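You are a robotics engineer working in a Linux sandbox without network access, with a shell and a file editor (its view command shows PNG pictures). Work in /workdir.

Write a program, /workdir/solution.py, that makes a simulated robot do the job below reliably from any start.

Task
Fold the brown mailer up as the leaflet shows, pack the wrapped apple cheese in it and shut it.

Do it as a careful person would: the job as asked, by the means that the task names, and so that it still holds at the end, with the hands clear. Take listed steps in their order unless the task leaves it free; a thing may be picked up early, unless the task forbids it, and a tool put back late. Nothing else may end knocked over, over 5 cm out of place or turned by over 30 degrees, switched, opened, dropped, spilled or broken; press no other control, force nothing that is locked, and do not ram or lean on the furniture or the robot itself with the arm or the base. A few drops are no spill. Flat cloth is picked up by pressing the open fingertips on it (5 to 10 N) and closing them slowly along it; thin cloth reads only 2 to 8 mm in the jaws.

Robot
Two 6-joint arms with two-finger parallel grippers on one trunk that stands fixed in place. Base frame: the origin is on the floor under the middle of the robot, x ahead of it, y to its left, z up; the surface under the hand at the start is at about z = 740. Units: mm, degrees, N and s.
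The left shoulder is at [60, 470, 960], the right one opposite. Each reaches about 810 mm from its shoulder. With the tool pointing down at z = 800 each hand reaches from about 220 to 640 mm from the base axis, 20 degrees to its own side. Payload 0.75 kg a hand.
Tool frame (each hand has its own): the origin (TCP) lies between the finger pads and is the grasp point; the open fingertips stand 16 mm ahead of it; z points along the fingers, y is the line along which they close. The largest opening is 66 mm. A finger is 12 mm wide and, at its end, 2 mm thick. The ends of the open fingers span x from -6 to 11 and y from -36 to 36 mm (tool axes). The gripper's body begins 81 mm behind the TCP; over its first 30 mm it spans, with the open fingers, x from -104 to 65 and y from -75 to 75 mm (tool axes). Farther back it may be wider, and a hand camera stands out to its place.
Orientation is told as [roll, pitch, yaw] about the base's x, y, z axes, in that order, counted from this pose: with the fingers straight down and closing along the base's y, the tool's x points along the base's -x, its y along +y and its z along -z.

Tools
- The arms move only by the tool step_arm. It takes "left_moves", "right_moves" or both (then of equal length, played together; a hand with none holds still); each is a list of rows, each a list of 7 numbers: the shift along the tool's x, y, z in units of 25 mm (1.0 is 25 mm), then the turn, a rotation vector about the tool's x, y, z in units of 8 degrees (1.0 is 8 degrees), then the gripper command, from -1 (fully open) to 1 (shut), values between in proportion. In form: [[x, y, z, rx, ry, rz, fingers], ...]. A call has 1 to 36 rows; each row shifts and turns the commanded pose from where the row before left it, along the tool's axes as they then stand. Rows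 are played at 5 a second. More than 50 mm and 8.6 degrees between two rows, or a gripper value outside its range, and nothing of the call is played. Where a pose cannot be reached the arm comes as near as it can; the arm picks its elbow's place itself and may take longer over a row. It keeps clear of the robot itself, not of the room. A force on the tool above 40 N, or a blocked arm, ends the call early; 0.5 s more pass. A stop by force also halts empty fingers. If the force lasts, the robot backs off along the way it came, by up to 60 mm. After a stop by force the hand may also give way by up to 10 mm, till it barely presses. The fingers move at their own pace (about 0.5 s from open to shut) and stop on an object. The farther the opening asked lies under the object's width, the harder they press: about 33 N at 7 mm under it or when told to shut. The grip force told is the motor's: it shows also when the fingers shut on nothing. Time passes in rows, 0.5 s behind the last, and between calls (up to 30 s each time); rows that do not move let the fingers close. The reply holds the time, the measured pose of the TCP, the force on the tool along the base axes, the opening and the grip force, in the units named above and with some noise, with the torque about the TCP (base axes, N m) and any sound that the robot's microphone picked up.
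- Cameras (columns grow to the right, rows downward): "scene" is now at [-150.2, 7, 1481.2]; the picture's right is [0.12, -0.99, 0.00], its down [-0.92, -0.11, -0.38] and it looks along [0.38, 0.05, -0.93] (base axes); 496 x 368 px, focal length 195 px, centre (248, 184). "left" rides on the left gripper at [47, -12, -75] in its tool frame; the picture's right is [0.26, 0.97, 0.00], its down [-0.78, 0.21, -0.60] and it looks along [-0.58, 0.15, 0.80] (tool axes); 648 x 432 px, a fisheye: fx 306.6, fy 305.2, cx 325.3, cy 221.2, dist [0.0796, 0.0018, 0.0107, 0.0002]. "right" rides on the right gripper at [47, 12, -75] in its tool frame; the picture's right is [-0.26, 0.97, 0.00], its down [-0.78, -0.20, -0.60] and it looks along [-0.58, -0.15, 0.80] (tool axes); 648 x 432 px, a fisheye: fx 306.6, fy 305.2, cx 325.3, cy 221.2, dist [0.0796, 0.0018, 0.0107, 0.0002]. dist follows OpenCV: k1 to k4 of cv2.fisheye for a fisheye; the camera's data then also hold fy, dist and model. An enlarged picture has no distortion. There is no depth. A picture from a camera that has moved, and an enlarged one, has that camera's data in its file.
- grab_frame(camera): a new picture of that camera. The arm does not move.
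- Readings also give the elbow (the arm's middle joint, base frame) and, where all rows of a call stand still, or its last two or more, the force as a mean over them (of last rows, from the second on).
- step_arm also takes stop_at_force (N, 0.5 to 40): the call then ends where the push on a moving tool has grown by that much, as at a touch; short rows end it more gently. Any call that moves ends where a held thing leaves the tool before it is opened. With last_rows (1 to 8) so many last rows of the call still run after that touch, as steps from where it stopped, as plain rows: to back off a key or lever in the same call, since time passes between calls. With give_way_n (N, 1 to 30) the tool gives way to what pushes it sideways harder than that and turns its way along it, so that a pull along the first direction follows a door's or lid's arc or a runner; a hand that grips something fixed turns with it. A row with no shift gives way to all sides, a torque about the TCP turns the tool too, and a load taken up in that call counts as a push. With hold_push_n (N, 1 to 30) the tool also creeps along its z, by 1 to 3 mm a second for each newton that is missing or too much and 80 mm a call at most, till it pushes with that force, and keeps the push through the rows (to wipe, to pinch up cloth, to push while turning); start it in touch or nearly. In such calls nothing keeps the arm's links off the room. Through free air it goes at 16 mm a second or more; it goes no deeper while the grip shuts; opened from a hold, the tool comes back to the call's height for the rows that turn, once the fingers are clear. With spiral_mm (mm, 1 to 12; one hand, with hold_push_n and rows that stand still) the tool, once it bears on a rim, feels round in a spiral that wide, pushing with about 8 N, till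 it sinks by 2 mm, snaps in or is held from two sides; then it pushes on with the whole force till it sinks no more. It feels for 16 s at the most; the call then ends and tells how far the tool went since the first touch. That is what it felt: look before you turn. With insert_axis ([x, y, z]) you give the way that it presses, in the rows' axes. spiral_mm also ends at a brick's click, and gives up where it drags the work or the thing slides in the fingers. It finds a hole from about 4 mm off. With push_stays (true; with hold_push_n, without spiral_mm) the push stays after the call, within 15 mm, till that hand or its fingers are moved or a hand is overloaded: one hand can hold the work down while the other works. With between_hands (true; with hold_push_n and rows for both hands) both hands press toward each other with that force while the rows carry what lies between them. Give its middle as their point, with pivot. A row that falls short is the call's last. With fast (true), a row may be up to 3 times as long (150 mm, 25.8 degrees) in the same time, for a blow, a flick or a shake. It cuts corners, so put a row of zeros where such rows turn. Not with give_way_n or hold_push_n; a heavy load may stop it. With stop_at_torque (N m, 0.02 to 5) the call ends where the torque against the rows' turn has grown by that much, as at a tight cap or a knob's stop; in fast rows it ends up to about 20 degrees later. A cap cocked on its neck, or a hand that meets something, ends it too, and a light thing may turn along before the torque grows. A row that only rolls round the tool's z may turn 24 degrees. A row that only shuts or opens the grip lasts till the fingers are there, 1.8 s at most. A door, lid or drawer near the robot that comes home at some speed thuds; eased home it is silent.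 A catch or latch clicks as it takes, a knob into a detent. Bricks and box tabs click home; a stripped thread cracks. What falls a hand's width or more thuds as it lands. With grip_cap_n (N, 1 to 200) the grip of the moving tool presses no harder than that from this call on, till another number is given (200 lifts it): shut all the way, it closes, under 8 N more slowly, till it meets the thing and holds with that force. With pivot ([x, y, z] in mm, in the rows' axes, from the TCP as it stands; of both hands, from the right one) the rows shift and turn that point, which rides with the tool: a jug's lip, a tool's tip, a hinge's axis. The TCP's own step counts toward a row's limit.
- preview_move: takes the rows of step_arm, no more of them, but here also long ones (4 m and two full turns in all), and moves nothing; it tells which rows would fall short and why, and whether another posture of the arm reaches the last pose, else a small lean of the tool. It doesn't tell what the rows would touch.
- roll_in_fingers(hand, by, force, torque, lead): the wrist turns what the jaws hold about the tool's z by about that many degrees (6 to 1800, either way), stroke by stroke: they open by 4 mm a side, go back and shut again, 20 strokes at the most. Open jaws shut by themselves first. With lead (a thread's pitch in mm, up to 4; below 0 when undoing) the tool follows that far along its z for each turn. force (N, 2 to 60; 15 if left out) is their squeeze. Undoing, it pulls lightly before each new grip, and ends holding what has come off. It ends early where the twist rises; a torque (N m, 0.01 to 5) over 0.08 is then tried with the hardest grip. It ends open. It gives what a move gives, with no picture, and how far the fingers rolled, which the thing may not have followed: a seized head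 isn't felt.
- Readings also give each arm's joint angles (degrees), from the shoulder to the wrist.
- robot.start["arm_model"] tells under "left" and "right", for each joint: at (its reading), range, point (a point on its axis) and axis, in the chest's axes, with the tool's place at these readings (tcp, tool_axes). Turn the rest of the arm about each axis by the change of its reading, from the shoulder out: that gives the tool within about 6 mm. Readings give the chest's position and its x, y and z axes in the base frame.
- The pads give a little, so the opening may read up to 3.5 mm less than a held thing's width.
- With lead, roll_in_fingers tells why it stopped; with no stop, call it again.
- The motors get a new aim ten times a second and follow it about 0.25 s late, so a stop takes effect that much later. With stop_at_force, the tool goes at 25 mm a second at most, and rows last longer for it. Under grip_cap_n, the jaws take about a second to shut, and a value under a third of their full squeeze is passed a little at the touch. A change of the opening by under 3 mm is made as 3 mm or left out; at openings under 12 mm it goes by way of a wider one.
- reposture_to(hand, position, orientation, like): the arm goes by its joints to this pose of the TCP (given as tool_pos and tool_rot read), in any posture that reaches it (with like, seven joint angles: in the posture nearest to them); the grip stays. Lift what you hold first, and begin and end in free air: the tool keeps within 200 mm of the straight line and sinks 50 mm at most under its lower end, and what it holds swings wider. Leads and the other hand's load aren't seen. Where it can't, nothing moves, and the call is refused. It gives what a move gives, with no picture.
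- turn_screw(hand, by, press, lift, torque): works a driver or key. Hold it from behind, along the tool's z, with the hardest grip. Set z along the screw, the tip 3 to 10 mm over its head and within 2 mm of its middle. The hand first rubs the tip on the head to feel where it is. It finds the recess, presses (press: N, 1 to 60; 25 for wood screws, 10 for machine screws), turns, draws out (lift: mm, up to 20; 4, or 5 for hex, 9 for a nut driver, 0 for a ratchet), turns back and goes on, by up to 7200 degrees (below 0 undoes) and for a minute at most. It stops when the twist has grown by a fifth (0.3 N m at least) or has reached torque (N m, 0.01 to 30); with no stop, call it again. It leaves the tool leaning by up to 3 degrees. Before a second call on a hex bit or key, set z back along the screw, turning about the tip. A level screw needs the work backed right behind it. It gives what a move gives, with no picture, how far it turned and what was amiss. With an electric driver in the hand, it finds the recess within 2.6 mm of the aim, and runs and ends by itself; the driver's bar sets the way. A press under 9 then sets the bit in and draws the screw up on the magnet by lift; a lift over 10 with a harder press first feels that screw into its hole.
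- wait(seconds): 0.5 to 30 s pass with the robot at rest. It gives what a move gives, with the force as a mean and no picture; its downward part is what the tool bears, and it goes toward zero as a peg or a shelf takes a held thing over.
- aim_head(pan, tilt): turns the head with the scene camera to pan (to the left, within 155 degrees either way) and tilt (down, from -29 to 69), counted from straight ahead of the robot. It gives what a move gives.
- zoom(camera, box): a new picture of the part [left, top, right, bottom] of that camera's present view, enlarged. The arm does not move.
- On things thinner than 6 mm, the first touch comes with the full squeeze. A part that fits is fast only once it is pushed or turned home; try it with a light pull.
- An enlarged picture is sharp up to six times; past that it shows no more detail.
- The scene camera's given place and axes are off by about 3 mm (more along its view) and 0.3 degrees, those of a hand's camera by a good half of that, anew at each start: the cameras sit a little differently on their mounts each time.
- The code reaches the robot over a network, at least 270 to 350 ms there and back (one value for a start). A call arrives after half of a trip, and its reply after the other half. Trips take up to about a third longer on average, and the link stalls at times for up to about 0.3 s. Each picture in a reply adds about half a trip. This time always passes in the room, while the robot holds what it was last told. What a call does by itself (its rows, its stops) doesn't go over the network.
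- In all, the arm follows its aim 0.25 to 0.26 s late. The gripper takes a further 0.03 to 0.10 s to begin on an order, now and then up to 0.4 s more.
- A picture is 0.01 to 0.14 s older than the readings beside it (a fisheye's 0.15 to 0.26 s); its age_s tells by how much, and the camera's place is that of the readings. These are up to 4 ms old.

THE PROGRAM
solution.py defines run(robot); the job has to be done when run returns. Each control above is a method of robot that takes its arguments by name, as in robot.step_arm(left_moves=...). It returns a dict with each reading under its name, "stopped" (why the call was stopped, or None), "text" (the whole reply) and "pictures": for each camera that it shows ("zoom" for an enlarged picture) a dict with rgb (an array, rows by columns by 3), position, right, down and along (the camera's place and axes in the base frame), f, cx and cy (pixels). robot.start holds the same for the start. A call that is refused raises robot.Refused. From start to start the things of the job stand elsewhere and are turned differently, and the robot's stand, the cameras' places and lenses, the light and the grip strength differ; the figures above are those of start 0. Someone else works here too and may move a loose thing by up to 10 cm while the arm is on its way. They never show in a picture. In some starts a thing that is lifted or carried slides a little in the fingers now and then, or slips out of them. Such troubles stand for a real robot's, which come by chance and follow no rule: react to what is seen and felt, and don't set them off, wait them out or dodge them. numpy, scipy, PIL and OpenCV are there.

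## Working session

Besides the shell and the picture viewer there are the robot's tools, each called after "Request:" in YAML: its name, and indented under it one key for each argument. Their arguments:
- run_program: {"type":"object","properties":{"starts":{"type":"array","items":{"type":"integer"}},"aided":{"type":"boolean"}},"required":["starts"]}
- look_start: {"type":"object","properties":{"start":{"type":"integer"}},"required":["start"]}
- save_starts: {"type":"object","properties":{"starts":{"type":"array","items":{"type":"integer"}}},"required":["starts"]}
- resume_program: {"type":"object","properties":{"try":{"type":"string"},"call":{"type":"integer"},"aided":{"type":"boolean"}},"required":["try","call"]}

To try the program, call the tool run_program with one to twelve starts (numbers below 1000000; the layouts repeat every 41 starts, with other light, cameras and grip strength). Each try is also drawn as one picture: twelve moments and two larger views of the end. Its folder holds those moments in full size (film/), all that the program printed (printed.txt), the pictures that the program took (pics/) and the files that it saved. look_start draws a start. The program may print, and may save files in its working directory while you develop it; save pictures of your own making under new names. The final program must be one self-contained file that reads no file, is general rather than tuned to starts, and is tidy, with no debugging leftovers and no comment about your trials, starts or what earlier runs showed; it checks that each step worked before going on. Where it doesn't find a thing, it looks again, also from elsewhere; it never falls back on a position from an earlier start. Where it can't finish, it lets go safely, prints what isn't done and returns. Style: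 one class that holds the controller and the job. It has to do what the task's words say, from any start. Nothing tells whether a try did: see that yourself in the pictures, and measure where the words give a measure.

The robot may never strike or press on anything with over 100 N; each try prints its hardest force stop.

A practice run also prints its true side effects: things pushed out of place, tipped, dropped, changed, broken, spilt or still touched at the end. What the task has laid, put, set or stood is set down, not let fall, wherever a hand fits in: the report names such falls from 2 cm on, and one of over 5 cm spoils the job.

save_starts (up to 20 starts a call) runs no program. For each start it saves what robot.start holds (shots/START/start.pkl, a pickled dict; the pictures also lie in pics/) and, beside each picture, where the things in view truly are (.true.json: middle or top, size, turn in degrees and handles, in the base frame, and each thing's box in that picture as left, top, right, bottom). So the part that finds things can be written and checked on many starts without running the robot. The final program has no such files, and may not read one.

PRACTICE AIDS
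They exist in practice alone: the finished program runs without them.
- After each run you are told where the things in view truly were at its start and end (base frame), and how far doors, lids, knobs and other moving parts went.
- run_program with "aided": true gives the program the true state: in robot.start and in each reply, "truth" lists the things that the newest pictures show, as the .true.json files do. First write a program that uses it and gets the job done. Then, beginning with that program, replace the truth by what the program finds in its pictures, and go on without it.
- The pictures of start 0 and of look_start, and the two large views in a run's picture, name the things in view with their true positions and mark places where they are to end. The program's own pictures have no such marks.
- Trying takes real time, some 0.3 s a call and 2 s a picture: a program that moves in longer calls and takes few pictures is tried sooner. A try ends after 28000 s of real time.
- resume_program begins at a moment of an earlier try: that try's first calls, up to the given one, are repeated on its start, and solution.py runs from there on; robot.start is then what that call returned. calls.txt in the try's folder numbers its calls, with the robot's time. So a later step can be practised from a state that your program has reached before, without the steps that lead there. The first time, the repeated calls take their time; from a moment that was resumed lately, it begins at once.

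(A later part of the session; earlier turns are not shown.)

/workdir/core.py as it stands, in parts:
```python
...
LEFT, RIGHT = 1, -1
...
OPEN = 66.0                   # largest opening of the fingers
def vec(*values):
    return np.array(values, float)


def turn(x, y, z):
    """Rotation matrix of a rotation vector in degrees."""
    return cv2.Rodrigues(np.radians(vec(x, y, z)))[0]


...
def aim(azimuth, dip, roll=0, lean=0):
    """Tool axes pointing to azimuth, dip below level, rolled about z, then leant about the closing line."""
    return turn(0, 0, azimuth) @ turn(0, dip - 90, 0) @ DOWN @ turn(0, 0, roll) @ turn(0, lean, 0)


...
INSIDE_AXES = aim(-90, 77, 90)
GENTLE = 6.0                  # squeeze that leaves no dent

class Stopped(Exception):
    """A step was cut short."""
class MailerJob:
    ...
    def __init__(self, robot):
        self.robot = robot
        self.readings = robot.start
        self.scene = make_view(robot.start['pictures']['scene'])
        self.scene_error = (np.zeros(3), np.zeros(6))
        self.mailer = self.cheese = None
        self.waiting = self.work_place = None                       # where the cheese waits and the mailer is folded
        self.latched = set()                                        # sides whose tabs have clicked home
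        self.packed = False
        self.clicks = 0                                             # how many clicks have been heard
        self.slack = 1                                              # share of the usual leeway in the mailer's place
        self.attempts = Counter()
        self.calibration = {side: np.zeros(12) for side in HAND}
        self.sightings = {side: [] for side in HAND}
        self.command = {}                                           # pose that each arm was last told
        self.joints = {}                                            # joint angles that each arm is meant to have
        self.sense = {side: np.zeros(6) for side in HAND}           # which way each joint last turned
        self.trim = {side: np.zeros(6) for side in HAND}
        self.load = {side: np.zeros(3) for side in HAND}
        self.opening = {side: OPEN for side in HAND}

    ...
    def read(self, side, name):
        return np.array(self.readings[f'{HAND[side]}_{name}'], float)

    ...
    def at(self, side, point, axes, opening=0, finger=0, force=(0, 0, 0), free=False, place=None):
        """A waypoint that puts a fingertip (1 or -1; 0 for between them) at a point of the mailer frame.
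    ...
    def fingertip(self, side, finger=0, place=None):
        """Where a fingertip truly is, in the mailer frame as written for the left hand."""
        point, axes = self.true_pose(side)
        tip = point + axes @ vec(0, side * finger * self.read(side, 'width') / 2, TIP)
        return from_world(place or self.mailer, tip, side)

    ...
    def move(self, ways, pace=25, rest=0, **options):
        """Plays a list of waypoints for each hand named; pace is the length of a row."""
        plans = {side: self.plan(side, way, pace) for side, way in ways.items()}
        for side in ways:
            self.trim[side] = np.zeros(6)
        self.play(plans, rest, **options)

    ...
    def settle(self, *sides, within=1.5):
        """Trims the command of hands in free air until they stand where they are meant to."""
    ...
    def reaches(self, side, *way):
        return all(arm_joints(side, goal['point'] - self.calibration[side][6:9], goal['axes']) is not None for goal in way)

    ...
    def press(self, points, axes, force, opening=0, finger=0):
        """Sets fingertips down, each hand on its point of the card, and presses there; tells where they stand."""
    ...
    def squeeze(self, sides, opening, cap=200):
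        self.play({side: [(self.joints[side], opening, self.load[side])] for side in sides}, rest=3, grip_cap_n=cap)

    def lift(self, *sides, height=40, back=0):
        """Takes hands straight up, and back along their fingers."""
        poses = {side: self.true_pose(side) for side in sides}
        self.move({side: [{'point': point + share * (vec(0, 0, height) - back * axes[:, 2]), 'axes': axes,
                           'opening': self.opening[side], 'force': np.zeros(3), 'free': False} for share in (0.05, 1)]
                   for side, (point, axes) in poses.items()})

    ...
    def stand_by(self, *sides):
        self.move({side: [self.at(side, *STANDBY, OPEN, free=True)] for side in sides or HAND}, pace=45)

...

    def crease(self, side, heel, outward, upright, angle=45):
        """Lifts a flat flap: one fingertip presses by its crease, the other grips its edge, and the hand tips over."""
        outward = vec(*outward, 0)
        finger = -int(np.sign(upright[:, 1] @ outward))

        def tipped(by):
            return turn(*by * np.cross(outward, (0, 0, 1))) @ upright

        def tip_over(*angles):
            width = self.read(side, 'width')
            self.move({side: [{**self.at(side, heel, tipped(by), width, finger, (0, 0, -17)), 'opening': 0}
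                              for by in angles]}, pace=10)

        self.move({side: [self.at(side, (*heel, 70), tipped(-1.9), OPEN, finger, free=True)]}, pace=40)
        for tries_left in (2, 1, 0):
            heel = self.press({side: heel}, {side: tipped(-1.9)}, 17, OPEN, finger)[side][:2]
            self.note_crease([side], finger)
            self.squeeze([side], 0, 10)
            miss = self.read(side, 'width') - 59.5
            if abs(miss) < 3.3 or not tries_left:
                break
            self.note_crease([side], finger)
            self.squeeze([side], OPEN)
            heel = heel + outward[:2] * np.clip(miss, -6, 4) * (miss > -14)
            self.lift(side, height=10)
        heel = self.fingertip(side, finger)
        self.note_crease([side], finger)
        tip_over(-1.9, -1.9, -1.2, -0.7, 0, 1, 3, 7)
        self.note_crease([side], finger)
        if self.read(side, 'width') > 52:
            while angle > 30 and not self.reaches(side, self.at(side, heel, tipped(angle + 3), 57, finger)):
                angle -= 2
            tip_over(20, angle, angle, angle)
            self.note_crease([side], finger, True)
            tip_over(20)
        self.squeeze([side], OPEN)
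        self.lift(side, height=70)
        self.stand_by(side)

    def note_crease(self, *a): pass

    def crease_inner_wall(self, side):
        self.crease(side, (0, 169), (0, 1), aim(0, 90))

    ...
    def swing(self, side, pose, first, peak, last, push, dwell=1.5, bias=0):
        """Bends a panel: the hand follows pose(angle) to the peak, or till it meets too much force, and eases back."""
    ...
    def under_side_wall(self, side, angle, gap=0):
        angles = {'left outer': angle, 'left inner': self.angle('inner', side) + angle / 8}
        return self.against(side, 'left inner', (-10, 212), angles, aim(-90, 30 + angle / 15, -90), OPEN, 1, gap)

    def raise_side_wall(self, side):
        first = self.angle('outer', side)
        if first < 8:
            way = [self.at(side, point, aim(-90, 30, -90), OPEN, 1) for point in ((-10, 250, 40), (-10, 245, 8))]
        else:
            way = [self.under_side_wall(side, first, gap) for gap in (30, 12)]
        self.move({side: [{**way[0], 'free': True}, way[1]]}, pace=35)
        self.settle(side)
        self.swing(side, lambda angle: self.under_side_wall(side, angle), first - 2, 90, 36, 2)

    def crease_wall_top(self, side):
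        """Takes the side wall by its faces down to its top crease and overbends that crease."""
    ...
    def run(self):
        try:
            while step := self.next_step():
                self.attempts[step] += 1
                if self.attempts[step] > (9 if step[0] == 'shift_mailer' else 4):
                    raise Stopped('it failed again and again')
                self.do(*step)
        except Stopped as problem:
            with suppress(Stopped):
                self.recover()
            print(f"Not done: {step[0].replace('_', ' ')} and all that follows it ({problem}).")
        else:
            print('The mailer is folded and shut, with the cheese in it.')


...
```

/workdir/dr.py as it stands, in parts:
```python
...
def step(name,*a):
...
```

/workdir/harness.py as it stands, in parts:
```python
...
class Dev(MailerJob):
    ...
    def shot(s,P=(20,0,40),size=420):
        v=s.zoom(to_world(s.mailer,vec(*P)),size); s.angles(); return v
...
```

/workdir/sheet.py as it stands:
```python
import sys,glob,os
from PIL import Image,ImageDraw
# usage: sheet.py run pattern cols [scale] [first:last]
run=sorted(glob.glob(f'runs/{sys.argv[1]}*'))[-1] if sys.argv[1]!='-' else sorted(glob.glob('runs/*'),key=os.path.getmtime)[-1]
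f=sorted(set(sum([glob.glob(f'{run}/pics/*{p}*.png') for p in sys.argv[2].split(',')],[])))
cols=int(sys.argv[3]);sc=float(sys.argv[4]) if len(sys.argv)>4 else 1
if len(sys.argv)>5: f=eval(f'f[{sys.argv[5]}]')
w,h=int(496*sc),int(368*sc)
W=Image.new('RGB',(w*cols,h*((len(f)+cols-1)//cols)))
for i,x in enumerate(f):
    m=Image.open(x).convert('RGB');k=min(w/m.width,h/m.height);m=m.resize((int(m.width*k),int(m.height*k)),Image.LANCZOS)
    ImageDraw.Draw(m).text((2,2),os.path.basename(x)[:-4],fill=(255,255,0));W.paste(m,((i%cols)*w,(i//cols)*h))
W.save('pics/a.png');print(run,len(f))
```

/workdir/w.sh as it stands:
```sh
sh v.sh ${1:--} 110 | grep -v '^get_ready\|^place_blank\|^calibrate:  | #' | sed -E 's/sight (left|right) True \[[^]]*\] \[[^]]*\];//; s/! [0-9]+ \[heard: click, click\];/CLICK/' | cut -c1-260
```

```bash
cd /workdir; for r in 072_start6 072_start11; do grep -B14 'not creased' runs/$r/log.txt | head -10 | cut -c1-200;  grep -A12 'not creased' runs/$r/log.txt | cut -c1-200 | sed -n '2p;3p;5,7p;12,13p'; done
```

```text
   ang 338 {Rinner: 19, Linner: 19, Rback ear: 88, Rfront ear: 88, Lback ear: 90, Lfront ear: 86, back: 80, front: 86} [397.0, 15.0, 742.0] 0.0 0
== fold_ears: call 341 t 716.9 395.8 13.8 0.7
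>> fold_side_wall -1
348 r tip [-11.2 189.1  66.6] err [-1.3  2.1  1.9] F [-1.5 -1.4 -4.7] w 65.9 [-11.5 154.5 122.6] 0.1
349 r tip [-11.8 144.  105.1] err [-2.3  3.5  3.5] F [-0.4 -1.  -5.4] w 65.9 [-12.7 107.9 160.2] 0.0
350 r tip [-12.9 130.2 111.2] err [-3.2  4.   4.2] F [-0.3 -0.9 -4.2] w 65.9 [-13.7  93.4 165.8] 0.1
351 r tip [-13.3 115.8 112.3] err [-3.6  4.4  1.8] F [-5.3 -4.3  1.1] w 65.9 [-13.9  78.6 166.7] 0.0
352 r tip [-13.3 101.1 113.8] err [-3.6  4.9  1.5] F [-6.  -5.3  2.5] w 65.9 [-14.   63.4 167.8] 0.0
353 r tip [-14.4  87.4 113.8] err [-4.3  4.1  1.6] F [-6.6 -4.9  0.7] w 65.9 [-14.4  49.4 167.6] 0.0
354 r tip [-14.4  74.7 109.9] err [-4.6  2.9 -0.3] F [-5.9 -4.8  1.7] w 65.9 [-14.9  35.9 163.2] 0.0
   ang 382 {Rinner: 20, Linner: 19, Rback ear: 88, Rfront ear: 88, Lback ear: 90, Lfront ear: 86, back: 80, front: 86} [398.0, 15.0, 741.0] 1.0 0
== fold_side_wall: call 385 t 811.2 396.7 14.4 1.3
395 r tip [ -9.9 192.4  64.4] err [-0.1 -1.  -0.1] F [-1.2 -1.5 -6.9] w 65.9 [-10.2 157.7 120.4] 0.0
396 r tip [ -9.6 145.3 102.2] err [0.2 2.8 0.6] F [-1.5 -2.4 -5. ] w 65.9 [ -9.8 108.7 157. ] 0.1
397 r tip [ -9.6 131.7 109. ] err [0.3 2.7 2. ] F [-1.4 -2.9 -4.7] w 65.9 [ -9.8  95.1 163.7] 0.0
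402 r tip [-10.5  76.2 111. ] err [-0.7  1.7  0.7] F [-5.5 -5.2  2. ] w 65.9 [-10.9  37.4 164.3]
411 r tip [-15.2 140.8  45.3] err [ 0.8 -0.1 -1.2] F [-5.2 -5.9  5.3] w 2.5 [-15.2 143.2  44.7]
   ang 399 {Lback ear: 89, back: 88, Linner: 16, Rfront ear: 90, Lfront ear: 85, Rinner: 98, Rtop: 81, front: 88, Router: 90, Rback ear: 90} [400.0, 8.0, 741.0] 1.0 0
== fold_side_wall: call 402 t 830.8 396.6 10.3 1.0
>> fold_side_wall 1
413 l tip [-10.5 193.2  59.6] err [-0.5 -1.9  0.4] F [ 0.6  0.1 -5.9] w 64.0 [-10.8 159.7 114.1] 0.0
414 l tip [-10.1 151.5 100.2] err [-0.5 -5.4  2.7] F [-0.4  0.3 -5.4] w 64.0 [-11.3 116.5 153.8] 0.0
415 l tip [-10.8 126.5 113.9] err [-1.3 -5.6  5.3] F [-3.3  1.  -2.6] w 64.0 [-12.   90.8 167. ] 0.1
416 l tip [-13.2 113.5 114.3] err [-3.5 -5.6  2.4] F [-5.1  3.9  2.4] w 64.0 [-14.1  77.1 166.9] 0.0
417 l tip [-12.4 101.4 114.8] err [-2.7 -4.1  1.3] F [-5.5  3.3  2.3] w 64.0 [-13.1  64.7 167.2] 0.1
418 l tip [-12.7  87.3 113.8] err [-3.  -4.7  0.4] F [-5.4  3.8  1.4] w 64.0 [-13.6  50.1 165.9] 0.1
419 l tip [-12.1  72.4 113.3] err [-2.2 -6.1  1.6] F [-5.5  4.4  1.3] w 64.0 [-12.6  34.9 165.1] 0.1
   ang 448 {Lback ear: 89, back: 88, Linner: 20, Rfront ear: 90, Lfront ear: 86, Rinner: 98, Rtop: 81, front: 89, Router: 90, Rback ear: 90} [400.0, 8.0, 741.0] 1.0 0
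== fold_side_wall: call 451 t 929.4 397.1 10.3 0.8
463 l tip [-10.6 192.5  61. ] err [-0.5 -1.4  0.5] F [-1.   1.3 -6.8] w 65.9 [-10.5 157.8 117.1] 1.0
464 l tip [ -8.5 152.8 100.2] err [ 1.5 -2.3  2.6] F [ 2.6  1.4 -4.6] w 65.9 [ -8.7 116.6 155.2] 0.4
465 l tip [ -9.3 127.6 110.5] err [ 0.6 -2.7  2.5] F [-0.1  2.4 -4.3] w 65.9 [ -9.6  90.7 165.1] 0.4
470 l tip [-10.1  74.6 109.5] err [-0.1 -2.5 -0.3] F [-4.4  5.2  1.1] w 65.9 [-10.4  35.8 162.9]
479 l tip [-17.1 138.7  45.7] err [-1.1 -0.3 -1.2] F [-4.8  4.5  4.2] w 6.2 [-17.1 144.7  44.2]
```

```bash
cd /workdir; grep '^==' runs/072_start9/log.txt | sed -n '5,12p'; python3 - <<'P'
s=open('core.py').read()
s=s.replace("            heel = self.press({side: heel}, {side: tipped(-1.9)}, 17, OPEN, finger)[side][:2]\n","            self.press({side: heel}, {side: tipped(-1.9)}, 17, OPEN, finger)\n")
s=s.replace("            if abs(miss) < 3.3 or not tries_left:","            if abs(miss) < 4.2 or not tries_left:")
s=s.replace("np.clip(miss, -6, 4) * (miss > -14)","np.clip(miss, -5, 3) * (miss > -14)")
s=s.replace("""        def tip_over(*angles):
            width = self.read(side, 'width')
            self.move({side: [{**self.at(side, heel, tipped(by), width, finger, (0, 0, -17)), 'opening': 0}
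                              for by in angles]}, pace=10)
""","""        def tip_over(*angles, press=17, grip=10):
            width = self.read(side, 'width')
            self.move({side: [{**self.at(side, heel, tipped(by), width, finger, (0, 0, -press)), 'opening': 0}
                              for by in angles]}, pace=10, grip_cap_n=grip)
""")
s=s.replace("            tip_over(20, angle, angle, angle)\n","            tip_over(20, angle, angle, angle, **self.TRY)\n").replace("            tip_over(20)\n","            tip_over(20, **self.TRY)\n").replace("    def note_crease(self, *a): pass\n","    def note_crease(self, *a): pass\n    TRY = {}\n")
s=s.replace("""        self.settle(side)
        self.swing(side, lambda angle: self.under_side_wall(side, angle), first - 2, 90, 36, 2)""","""        self.settle(side)
        if first < 8:
            self.move({side: [self.at(side, (-10, 213, 7), aim(-90, 30, -90), OPEN, 1)]}, pace=12)
        self.swing(side, lambda angle: self.under_side_wall(side, angle), first - 2, 90, 36, 2)""")
open('core.py','w').write(s)
P
cat > solution.py <<'E'
import sys; sys.path.insert(0,'/workdir')
from harness import *
@guard
def run(robot):
    d=Dev(robot,'072_start9')
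    def crease(side, heel, outward, upright, angle=45):
        outward = vec(*outward, 0); finger = -int(np.sign(upright[:, 1] @ outward))
        tipped=lambda by: turn(*by * np.cross(outward, (0, 0, 1))) @ upright
        def tip_over(*angles,press=17,grip=10):
            width = d.read(side, 'width')
            d.move({side: [{**d.at(side, heel, tipped(by), width, finger, (0, 0, -press)), 'opening': 0} for by in angles]}, pace=10, grip_cap_n=grip)
            d.note_crease([side],finger)
        d.move({side: [d.at(side, (*heel, 70), tipped(-1.9), OPEN, finger, free=True)]}, pace=40)
        d.press({side: heel}, {side: tipped(-1.9)}, 17, OPEN, finger); d.squeeze([side], 0, 10)
        heel = d.fingertip(side, finger); d.note_crease([side],finger)
        tip_over(-1.9, -1.9, -1.2, -0.7, 0, 1, 3, 7)
        for a in (14,20,26,32,38,45,45):
            tip_over(a); d.shot((-60,60,10),260)
            if d.read(side,'width')<45: break
    crease(LEFT, (-64, 76), (-1, 0), aim(-90, 90))
E
```

```text
== crease_inner_wall: call 117 t 183.4 308.2 31.2 2.3
== crease_inner_wall: call 141 t 239.2 306.3 33.7 2.5
== crease_back_ear: call 174 t 308.4 305.6 29.8 1.6
== crease_back_ear: call 192 t 349.1 304.8 29.3 0.8
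== raise_back_wall: call 217 t 407.6 306.4 31.2 0.5
== shift_mailer: call 236 t 445.9 396.0 2.0 0.8
== crease_front_wall: call 260 t 505.2 418.8 -6.6 1.4
== shift_mailer: call 279 t 539.7 393.7 1.1 -0.6
```

Request:
resume_program:
  try: "072_start9"
  call: 236
  aided: true

```text
start 9: the program ran to its end; ended at 476 s after 21 calls; force stops 0; side effects: parcel box front is still touched; picture: runs/073_start9/film.png
truly, at the start (base frame, mm): brown mailer middle [398.0, 308.0, 741.0], turned -79.0 degrees; wrapped apple cheese middle [420.0, -70.0, 756.0], turned -90.0 degrees; brown mailer inside top [402.0, 309.0, 743.0], turned -79.0 degrees; brown mailer right front ear middle [332.0, 170.0, 741.0], turned to -0.0 degrees (shut 90.0, open 0.0); brown mailer left outer wall middle [372.0, 435.0, 741.0], turned to 0.0 degrees (shut 90.0, open 0.0); brown mailer left front ear middle [284.0, 410.0, 741.0], turned to -0.0 degrees (shut 90.0, open 0.0); brown mailer left wall top middle [366.0, 470.0, 741.0], turned to 0.0 degrees (shut 90.0, open 0.0); brown mailer right inner wall middle [437.0, 113.0, 741.0], turned to 0.0 degrees (shut 90.0, open 0.0); brown mailer front wall middle [307.0, 290.0, 741.0], turned to 0.0 degrees (shut 90.0, open 0.0); brown mailer left inner wall middle [359.0, 503.0, 741.0], turned to 0.0 degrees (shut 90.0, open 0.0); brown mailer right wall top middle [431.0, 146.0, 741.0], turned to 0.0 degrees (shut 90.0, open 0.0); brown mailer left back ear middle [464.0, 446.0, 741.0], turned to 0.0 degrees (shut 90.0, open 0.0); brown mailer right outer wall middle [424.0, 181.0, 741.0], turned to 0.0 degrees (shut 90.0, open 0.0); brown mailer back wall middle [489.0, 326.0, 741.0], turned to -0.0 degrees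 (shut 90.0, open 0.0); brown mailer left lid wing middle [558.0, 453.0, 741.0], turned to 0.0 degrees (shut 90.0, open 0.0); brown mailer lid middle [579.0, 344.0, 741.0], turned to 0.0 degrees (shut 90.0, open 0.0)
truly, at the end (base frame, mm): brown mailer middle [398.0, -6.0, 742.0], turned -89.0 degrees; wrapped apple cheese middle [565.0, -241.0, 756.0], turned -90.0 degrees; brown mailer inside top [402.0, -5.0, 743.0], turned -89.0 degrees; brown mailer left front ear middle [314.0, 116.0, 763.0], turned to 0.0 degrees (shut 90.0, open 0.0); brown mailer front wall middle [315.0, -6.0, 764.0], turned to 46.7 degrees (shut 90.0, open 0.0); brown mailer left outer wall middle [396.0, 124.0, 742.0], turned to 0.0 degrees (shut 90.0, open 0.0); brown mailer left wall top middle [396.0, 159.0, 742.0], turned to 0.2 degrees (shut 90.0, open 0.0); brown mailer left inner wall middle [396.0, 192.0, 752.0], turned to 20.0 degrees (shut 90.0, open 0.0); brown mailer right inner wall middle [400.0, -203.0, 751.0], turned to 18.0 degrees (shut 90.0, open 0.0); brown mailer left back ear middle [481.0, 118.0, 761.0], turned to 2.3 degrees (shut 90.0, open 0.0); brown mailer right wall top middle [400.0, -170.0, 742.0], turned to 0.4 degrees (shut 90.0, open 0.0); brown mailer back wall middle [484.0, -5.0, 761.0], turned to 39.0 degrees (shut 90.0, open 0.0); brown mailer right front ear middle [317.0, -129.0, 764.0], turned to 0.2 degrees (shut 90.0, open 0.0); brown mailer right outer wall middle [399.0, -136.0, 742.0], turned to -0.0 degrees (shut 90.0, open 0.0); brown mailer right back ear middle [484.0, -127.0, 761.0], turned to 0.0 degrees (shut 90.0, open 0.0); brown mailer left lid wing middle [555.0, 107.0, 819.0], turned to 0.1 degrees (shut 90.0, open 0.0)
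truly, parts that move: brown mailer right front ear turns from 90 (shut) to 0 (open) degrees: -0 at the start, -0 to 0.2 on the way, 0.2 at the end; brown mailer left outer wall turns from 90 (shut) to 0 (open) degrees: 0 at the start, -0.1 to 0.1 on the way, 0 at the end; brown mailer left front ear turns from 90 (shut) to 0 (open) degrees: -0 at the start, -0 to -0 on the way, 0 at the end; brown mailer left wall top turns from 90 (shut) to 0 (open) degrees: 0 at the start, -0.4 to 0.7 on the way, 0.2 at the end; brown mailer right inner wall turns from 90 (shut) to 0 (open) degrees: 0 at the start, 0 to 46.9 on the way, 18 at the end; brown mailer front wall turns from 90 (shut) to 0 (open) degrees: 0 at the start, 0 to 46.7 on the way, 46.7 at the end; brown mailer left inner wall turns from 90 (shut) to 0 (open) degrees: 0 at the start, 0 to 46.5 on the way, 20 at the end; brown mailer right wall top turns from 90 (shut) to 0 (open) degrees: 0 at the start, -0.4 to 0.4 on the way, 0.4 at the end
```

```bash
cd /workdir; r=$(ls -d runs/* | tail -1); sed -E 's/Rinner: [0-9]+, //; s/Linner: [0-9]+, //' $r/log.txt | cut -c1-170; python3 sheet.py - zoom 4 0.6
```

```text
resumed at call 236 445.9 445.9
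242 l tip [-65.1  77.1   2.1] err [ 4.2 -1.   0.4] F [ 1.2  0.9 22.6] w 55.8 [-120.8   77.2   -0.6] 9.1
243 l tip [-64.3  78.1   2.3] err [ 0.6  1.  -0. ] F [-6.3  8.  22.6] w 55.8 [-119.8   78.3    8.7] 8.9
244 l tip [-64.1  78.    3.3] err [0.8 0.8 1. ] F [-7.   8.8 23.8] w 55.8 [-118.4   78.1   16.5] 8.4
   ang 245 {front: 16, Lback ear: 2, back: 39} [397.0, -5.0, 742.0] 0.0 0
246 l tip [-64.2  78.2   3.5] err [0.7 1.  1.2] F [-7.   9.6 25.6] w 55.8 [-116.8   78.3   22.1] 8.8
   ang 247 {front: 22, Lback ear: 2, back: 39} [397.0, -5.0, 742.0] 0.0 0
248 l tip [-63.3  77.5   4.5] err [1.5 0.4 2.3] F [-7.8  9.1 23.1] w 55.8 [-113.7   77.7   28.6] 8.7
   ang 249 {front: 28, Lback ear: 2, back: 39} [398.0, -5.0, 742.0] 1.0 0
250 l tip [-63.   77.8   5.1] err [1.9 0.6 2.9] F [-8.1  9.3 25.6] w 55.8 [-110.5   77.7   34.3] 8.6
   ang 251 {front: 34, Lback ear: 2, back: 39} [398.0, -5.0, 742.0] 1.0 0
252 l tip [-63.   77.8   5.3] err [1.9 0.7 3. ] F [-8.5  9.4 25.2] w 55.8 [-107.2   77.8   39.3] 8.7
   ang 253 {front: 40, Lback ear: 2, back: 39} [398.0, -5.0, 742.0] 1.0 0
254 l tip [-62.1  77.4   5.6] err [2.7 0.4 3.3] F [-8.3 10.6 26.2] w 55.8 [-101.9   77.5   44.7] 8.0
   ang 255 {front: 47, Lback ear: 2, back: 39} [398.0, -6.0, 742.0] 1.0 0
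256 l tip [-61.6  77.7   5.9] err [3.3 0.6 3.7] F [-8.9  9.5 26.2] w 55.8 [-101.3   77.7   45.1] 8.2
   ang 257 {front: 47, Lback ear: 2, back: 39} [398.0, -6.0, 742.0] 1.0 0
runs/073_start9 7
```

View /workdir/pics/a.png

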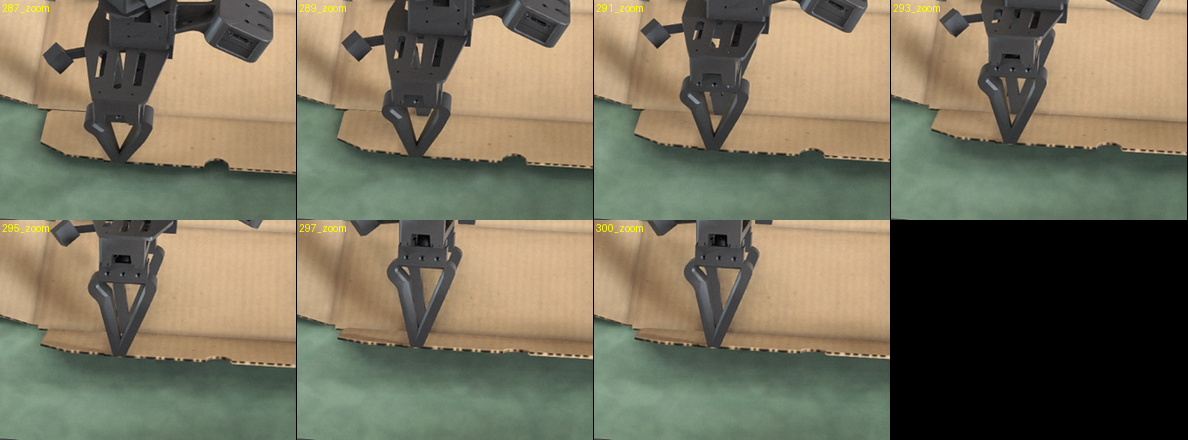

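```bash
cd /workdir; python3 - <<'P'
s=open('solution.py').read()
s=s[:s.index("        for a in (14")]+"""        tip_over(20,45,45,45); d.shot((-60,60,10),260)
    crease(LEFT, (-64, 76), (-1, 0), aim(-90, 90))
"""
open('solution.py','w').write(s)
P
```

```text
(no output)
```

Request:
resume_program:
  try: "072_start9"
  call: 236
  aided: true

```text
start 9: the program ran to its end; ended at 469 s after 10 calls; force stops 0; side effects: parcel box front is still touched; picture: runs/074_start9/film.png
truly, at the start (base frame, mm): brown mailer middle [398.0, 308.0, 741.0], turned -79.0 degrees; wrapped apple cheese middle [420.0, -70.0, 756.0], turned -90.0 degrees; brown mailer inside top [402.0, 309.0, 743.0], turned -79.0 degrees; brown mailer right front ear middle [332.0, 170.0, 741.0], turned to -0.0 degrees (shut 90.0, open 0.0); brown mailer left outer wall middle [372.0, 435.0, 741.0], turned to 0.0 degrees (shut 90.0, open 0.0); brown mailer left front ear middle [284.0, 410.0, 741.0], turned to -0.0 degrees (shut 90.0, open 0.0); brown mailer left wall top middle [366.0, 470.0, 741.0], turned to 0.0 degrees (shut 90.0, open 0.0); brown mailer right inner wall middle [437.0, 113.0, 741.0], turned to 0.0 degrees (shut 90.0, open 0.0); brown mailer front wall middle [307.0, 290.0, 741.0], turned to 0.0 degrees (shut 90.0, open 0.0); brown mailer left inner wall middle [359.0, 503.0, 741.0], turned to 0.0 degrees (shut 90.0, open 0.0); brown mailer right wall top middle [431.0, 146.0, 741.0], turned to 0.0 degrees (shut 90.0, open 0.0); brown mailer left back ear middle [464.0, 446.0, 741.0], turned to 0.0 degrees (shut 90.0, open 0.0); brown mailer right outer wall middle [424.0, 181.0, 741.0], turned to 0.0 degrees (shut 90.0, open 0.0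); brown mailer back wall middle [489.0, 326.0, 741.0], turned to -0.0 degrees (shut 90.0, open 0.0); brown mailer left lid wing middle [558.0, 453.0, 741.0], turned to 0.0 degrees (shut 90.0, open 0.0); brown mailer lid middle [579.0, 344.0, 741.0], turned to 0.0 degrees (shut 90.0, open 0.0)
truly, at the end (base frame, mm): brown mailer middle [397.0, -5.0, 742.0], turned -90.0 degrees; wrapped apple cheese middle [565.0, -241.0, 756.0], turned -90.0 degrees; brown mailer inside top [401.0, -5.0, 743.0], turned -90.0 degrees; brown mailer left front ear middle [314.0, 116.0, 763.0], turned to 0.0 degrees (shut 90.0, open 0.0); brown mailer front wall middle [314.0, -6.0, 764.0], turned to 46.7 degrees (shut 90.0, open 0.0); brown mailer left outer wall middle [396.0, 125.0, 742.0], turned to 0.0 degrees (shut 90.0, open 0.0); brown mailer left wall top middle [396.0, 159.0, 742.0], turned to 0.2 degrees (shut 90.0, open 0.0); brown mailer left inner wall middle [396.0, 192.0, 752.0], turned to 20.0 degrees (shut 90.0, open 0.0); brown mailer right inner wall middle [398.0, -203.0, 751.0], turned to 18.0 degrees (shut 90.0, open 0.0); brown mailer left back ear middle [481.0, 117.0, 761.0], turned to 2.3 degrees (shut 90.0, open 0.0); brown mailer right wall top middle [398.0, -170.0, 742.0], turned to 0.4 degrees (shut 90.0, open 0.0); brown mailer back wall middle [483.0, -5.0, 761.0], turned to 39.0 degrees (shut 90.0, open 0.0); brown mailer right front ear middle [316.0, -128.0, 764.0], turned to 0.2 degrees (shut 90.0, open 0.0); brown mailer right outer wall middle [398.0, -135.0, 742.0], turned to 0.0 degrees (shut 90.0, open 0.0); brown mailer right back ear middle [483.0, -127.0, 761.0], turned to 0.0 degrees (shut 90.0, open 0.0); brown mailer left lid wing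 middle [554.0, 106.0, 819.0], turned to 0.1 degrees (shut 90.0, open 0.0)
truly, parts that move: brown mailer right front ear turns from 90 (shut) to 0 (open) degrees: -0 at the start, -0 to 0.2 on the way, 0.2 at the end; brown mailer left outer wall turns from 90 (shut) to 0 (open) degrees: 0 at the start, 0 to 0 on the way, 0 at the end; brown mailer left front ear turns from 90 (shut) to 0 (open) degrees: -0 at the start, -0 to -0 on the way, 0 at the end; brown mailer left wall top turns from 90 (shut) to 0 (open) degrees: 0 at the start, 0 to 0.2 on the way, 0.2 at the end; brown mailer right inner wall turns from 90 (shut) to 0 (open) degrees: 0 at the start, 0 to 18 on the way, 18 at the end; brown mailer front wall turns from 90 (shut) to 0 (open) degrees: 0 at the start, 0 to 46.7 on the way, 46.7 at the end; brown mailer left inner wall turns from 90 (shut) to 0 (open) degrees: 0 at the start, 0 to 20 on the way, 20 at the end; brown mailer right wall top turns from 90 (shut) to 0 (open) degrees: 0 at the start, 0 to 0.4 on the way, 0.4 at the end
```

```bash
cd /workdir; r=$(ls -d runs/* | tail -1); sed -E 's/Rinner: [0-9]+, //; s/Linner: [0-9]+, //' $r/log.txt | cut -c1-170
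```

```text
resumed at call 236 445.9 445.9
243 l tip [-65.6  77.8   1.7] err [ 4.8  0.6 -0.4] F [ 0.8  1.7 22. ] w 55.4 [-121.    77.8   -1. ] 8.7
244 l tip [-65.7  77.7   2.3] err [-0.2 -0.1  0.6] F [-7.4  8.9 24.5] w 55.4 [-120.7   77.8    9. ] 8.4
245 l tip [-62.5  77.9   5.7] err [2.9 0.1 4. ] F [-7.5  9.2 26.3] w 55.4 [-101.9   77.9   44.7] 8.4
   ang 246 {front: 47, Lback ear: 2, back: 39} [397.0, -5.0, 742.0] 0.0 0
```

```bash
cd /workdir; sh w.sh 072 | awk '/####/{p=($2 ~ /start9$/)} p' | tail -9; awk '/>> pack_cheese/{c++} c==1' runs/072_start9/log.txt | head -7 | cut -c1-200; for r in runs/07[12]_start*; do grep -A3 '>> pack_cheese' $r/log.txt | grep -c . >/dev/null; grep -o 'wrapped apple cheese middle[^;]*' $r/*.txt | tail -1; done; ls runs/072_start9 | grep -v pkl
```

```text
clear_cheese: seen hand 96 3.3;  | #456 390,4,0
fold_side_wall R: Rtop=53 Rout=31 | ! 493 stopped in row 9 (right hand): the held thing left the tool; CLICK Rin=99 b=88 RfE=90 Rtop=80 Rout=90 | #517 387,4,0
fold_side_wall L: Lin=16 Lout=32 Ltop=57 | CLICK Lin=98 LfE=90 Lout=90 Ltop=81 | #577 387,2,0
pack_cheese: seen hand 93 1.6;  | #591 381,1,-1
shift_mailer: Lin=92 Ltop=88 | #611 404,-1,0
fold_wings: LW=85 lid=30 RW=86 | #630 403,-1,1
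crease_tuck: lid=37 tuck=47 | #643 405,-2,0
shut_lid: ! 656 stopped in row 6 (left hand): the held thing left the tool; Rtop=84 LW=89 lid=91 tuck=89 | #668 407,0,-1
 The mailer is folded and shut, with the cheese in it.;
>> pack_cheese
  seen hand 93 1.6
584 r tip [27.  -1.  33.6] err [-0.2  0.9 -0.7] F [-0.8  0.8  0.4] w 55.1 [-27.5  -0.9  25. ]
585 r tip [26.9  1.2 15.4] err [-0.3 -1.2 -1.9] F [-1.  -0.1  5.1] w 55.1 [-27.5   1.3   6.8]
   ang 590 {Rfront ear: 90, Louter: 90, Lfront ear: 90, Ltop: 81, Rinner: 99, front: 88, Linner: 98, Rtop: 80, Lback ear: 90, Router: 90, back: 89, Rback ear: 90} [382.0, -7.0, 741.0] -1.0 0
== pack_cheese: call 591 t 1247.6 380.8 0.7 -1.0
>> shift_mailer
calls.txt
film
film.png
log.txt
pics
printed.txt
solution.py
```

View /workdir/runs/072_start9/film.png

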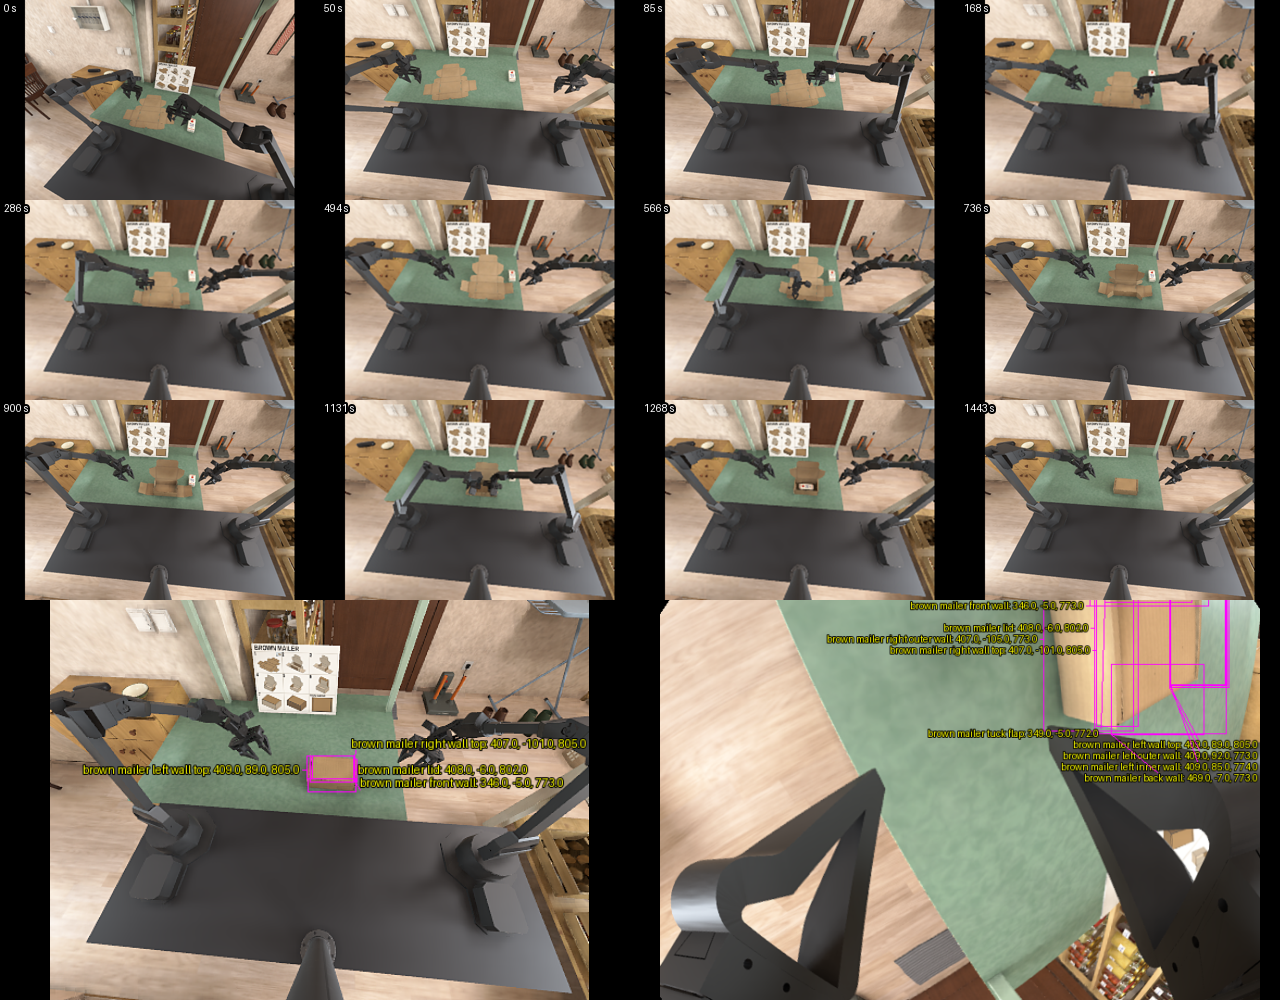

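```bash
cd /workdir; cp core.py core_v2.py; python3 - <<'P'
import re
s=open('core.py').read()
# drop the development hooks
s=re.sub(r"\n    def note_\w+\(.*\): pass\n(    TRY = \{\}\n)?","",s)
s=re.sub(r" *self\.note_\w+\(.*\)\n","",s)
old=s[s.index("    def crease(self, side"):s.index("    def crease_inner_wall")]
new='''    def crease(self, side, heel, outward, upright):
        """Lifts a flat flap: one fingertip presses by its crease, the other grips its edge, and the hand tips over."""
        outward, peak = vec(*outward, 0), 45
        finger = -int(np.sign(upright[:, 1] @ outward))
        press, grip = CREASE_FORCES[self.repeats % len(CREASE_FORCES)]

        def tipped(by):
            return turn(*by * np.cross(outward, (0, 0, 1))) @ upright

        def tip_over(*angles):
            width = self.read(side, 'width')
            self.move({side: [{**self.at(side, heel, tipped(by), width, finger, (0, 0, -press)), 'opening': 0}
                              for by in angles]}, pace=10)

        self.move({side: [self.at(side, (*heel, 70), tipped(-1.9), OPEN, finger, free=True)]}, pace=40)
        for tries_left in (2, 1, 0):
            self.press({side: heel}, {side: tipped(-1.9)}, press, OPEN, finger)
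            self.squeeze([side], 0, grip)
            miss = self.read(side, 'width') - FLAP_SPAN
            if abs(miss) < 4.2 or not tries_left:
                break
            self.squeeze([side], OPEN)
            self.lift(side, height=10)
            if miss > -14:
                heel = heel + outward[:2] * np.clip(miss, -5, 3)
        heel = self.fingertip(side, finger)
        tip_over(-1.9, -1.9, -1.2, -0.7, 0, 1, 3, 7)
        if self.read(side, 'width') > 52:
            while peak > 30 and not self.reaches(side, self.at(side, heel, tipped(peak + 3), 57, finger)):
                peak -= 2
            tip_over(20, peak, peak, peak)
            if self.read(side, 'width') > 52:
                tip_over(20)
        self.squeeze([side], OPEN)
        self.lift(side, height=70)
        self.stand_by(side)

'''
s=s.replace(old,new)
s=s.replace("GENTLE = 6.0 ","FLAP_SPAN = 59.5              # opening of the fingers from a flap's crease to its edge\nCREASE_FORCES = (18, 10), (20, 8), (20, 12)    # press and squeeze to lift a flap with, taken in turn\nGENTLE = 6.0 ")
s=s.replace("        self.attempts = Counter()\n","        self.attempts = Counter()                                   # how often each step has been begun\n        self.repeats = 0                                            # and how often the present one was before\n")
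s=s.replace("""                self.attempts[step] += 1
                if self.attempts[step] > (9 if step[0] == 'shift_mailer' else 4):
                    raise Stopped('it failed again and again')
""","""                self.repeats = self.attempts[step]
                if self.repeats >= (12 if step[0] == 'shift_mailer' else 6):
                    raise Stopped('it failed again and again')
                self.attempts[step] += 1
""")
open('core.py','w').write(s)
P
grep -n 'note_\|TRY' core.py; awk 'length>120{print NR": "$0}' core.py; python3 -m pyflakes core.py 2>&1 | head -3
```

```text
190: EDGE_IS_CUT = sum(STENCILS)[tuple(np.round(((EDGE_POINTS + EDGE_NORMALS * 1.2)[:, :2] + STENCIL_ORIGIN) * 2).astype(int).T)] == 0
263:             'wrap': ((redness > -0.033) & (rgb.max(2) > 0.7 * bright)).astype('f4'), 'wrap cue': redness + 0.08 * np.log(light)}
354:      ((0, 0, 0, 0, 0), (41, 0, 0, 0, 0), (85, 0, 0, 0, 0), (88, 12, 0, 45, 45), (89, 32, 0, 86, 86), (90, 37, 48, 87, 87),
369:     slopes = np.stack([np.stack(np.gradient(image)[::-1], -1) for image in (np.log(view['light']), 2.5 * view['card cue'])])
611:         return self.read(side, 'tool_pos'), Rotation.from_euler('xyz', self.read(side, 'tool_rot'), True).as_matrix() @ DOWN
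657:             count = 1 + int(max(np.linalg.norm(goal['point'] - point) / pace, np.linalg.norm(twist) / min(6.5, pace / 2),
757:         half = self.scene['focus'][0] * size / 2 / ((point - self.scene['eye']) @ self.scene['axes'][:, 2]) * vec(1, 0.742)
775:         self.mailer = {'x': about[0] - change[0], 'y': about[1] - change[1], 'heading': self.mailer['heading'] - change[5]}
849:         change, information, agree, found = fit_camera(view, self.mailer, about, vec(10, 10, 10, 4, 4, 4), 12 + 45 * doubt)
856:         self.calibration[side] = least_squares(lambda values: self.sighting_errors(side, values), self.calibration[side],
871:         return all(arm_joints(side, goal['point'] - self.calibration[side][6:9], goal['axes']) is not None for goal in way)
1031:                 points = {LEFT: (max(np.clip(80 + self.mailer['heading'], 55, 115), min(350 - self.mailer['x'], 150)), 10)}
1080:         self.play({side: [(self.joints[side], self.opening[side], self.load[side])] for side in HAND}, rest=3, grip_cap_n=200)
1155:         self.move({side: [{**self.behind_lid(side, first + 5, 190), 'free': True}, self.behind_lid(side, first, 160)]}, pace=40)
1175:         self.move({LEFT: [grip(wall, np.interp(wall, (20, 90), (39, 8))) for wall in np.linspace(0, 90, 12)]}, pace=12, rest=20)
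1258:         angles = {wall: np.interp(angle, (0, 40, 135), (self.angle(wall), 90, 84 if wall == 'back' else 98)), ear: angle}
1260:         return self.against(side, ear, (end * height, 137), angles, aim(azimuth, np.interp(angle, (20, 75), (39, 45)), -90), gap=gap)
1266:         self.swing(side, lambda angle: self.behind_ear(side, wall, angle), first - 12, 156 if wall == 'back' else 132, 70, 3, 3)
1300:         self.move({side: [self.at(side, (-16, 235, 125), aim(-90, 45, -90), OPEN), {**grip(42, 76, 56, 90), 'free': True}]}, pace=40)
1411:         self.move({RIGHT: [self.at(RIGHT, point, tilted, 63) for point in ((-4, 0, 45), (-16, 0, 100), (-16, 190, 125))]})
1416:         """A waypoint with a panel between the fingers; the fingertips' point and the axes are those in the flat blank."""
1423:             return {side: [self.by_faces(side, 'left wing', (205, 121), {'back': self.angle('back'), 'lid': one, 'left wing': (
1437:         self.move({side: [self.at(side, (-70, 170, 110), aim(0, 40), 16), self.at(side, (-50, 210, 130), aim(0, 70), 16)]
1485:             self.move({LEFT: [self.over_lid(*angles, press=press) for angles in np.linspace(start, end, 6)]}, pace=8, **options)
python3.13: No module named pyflakes
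```

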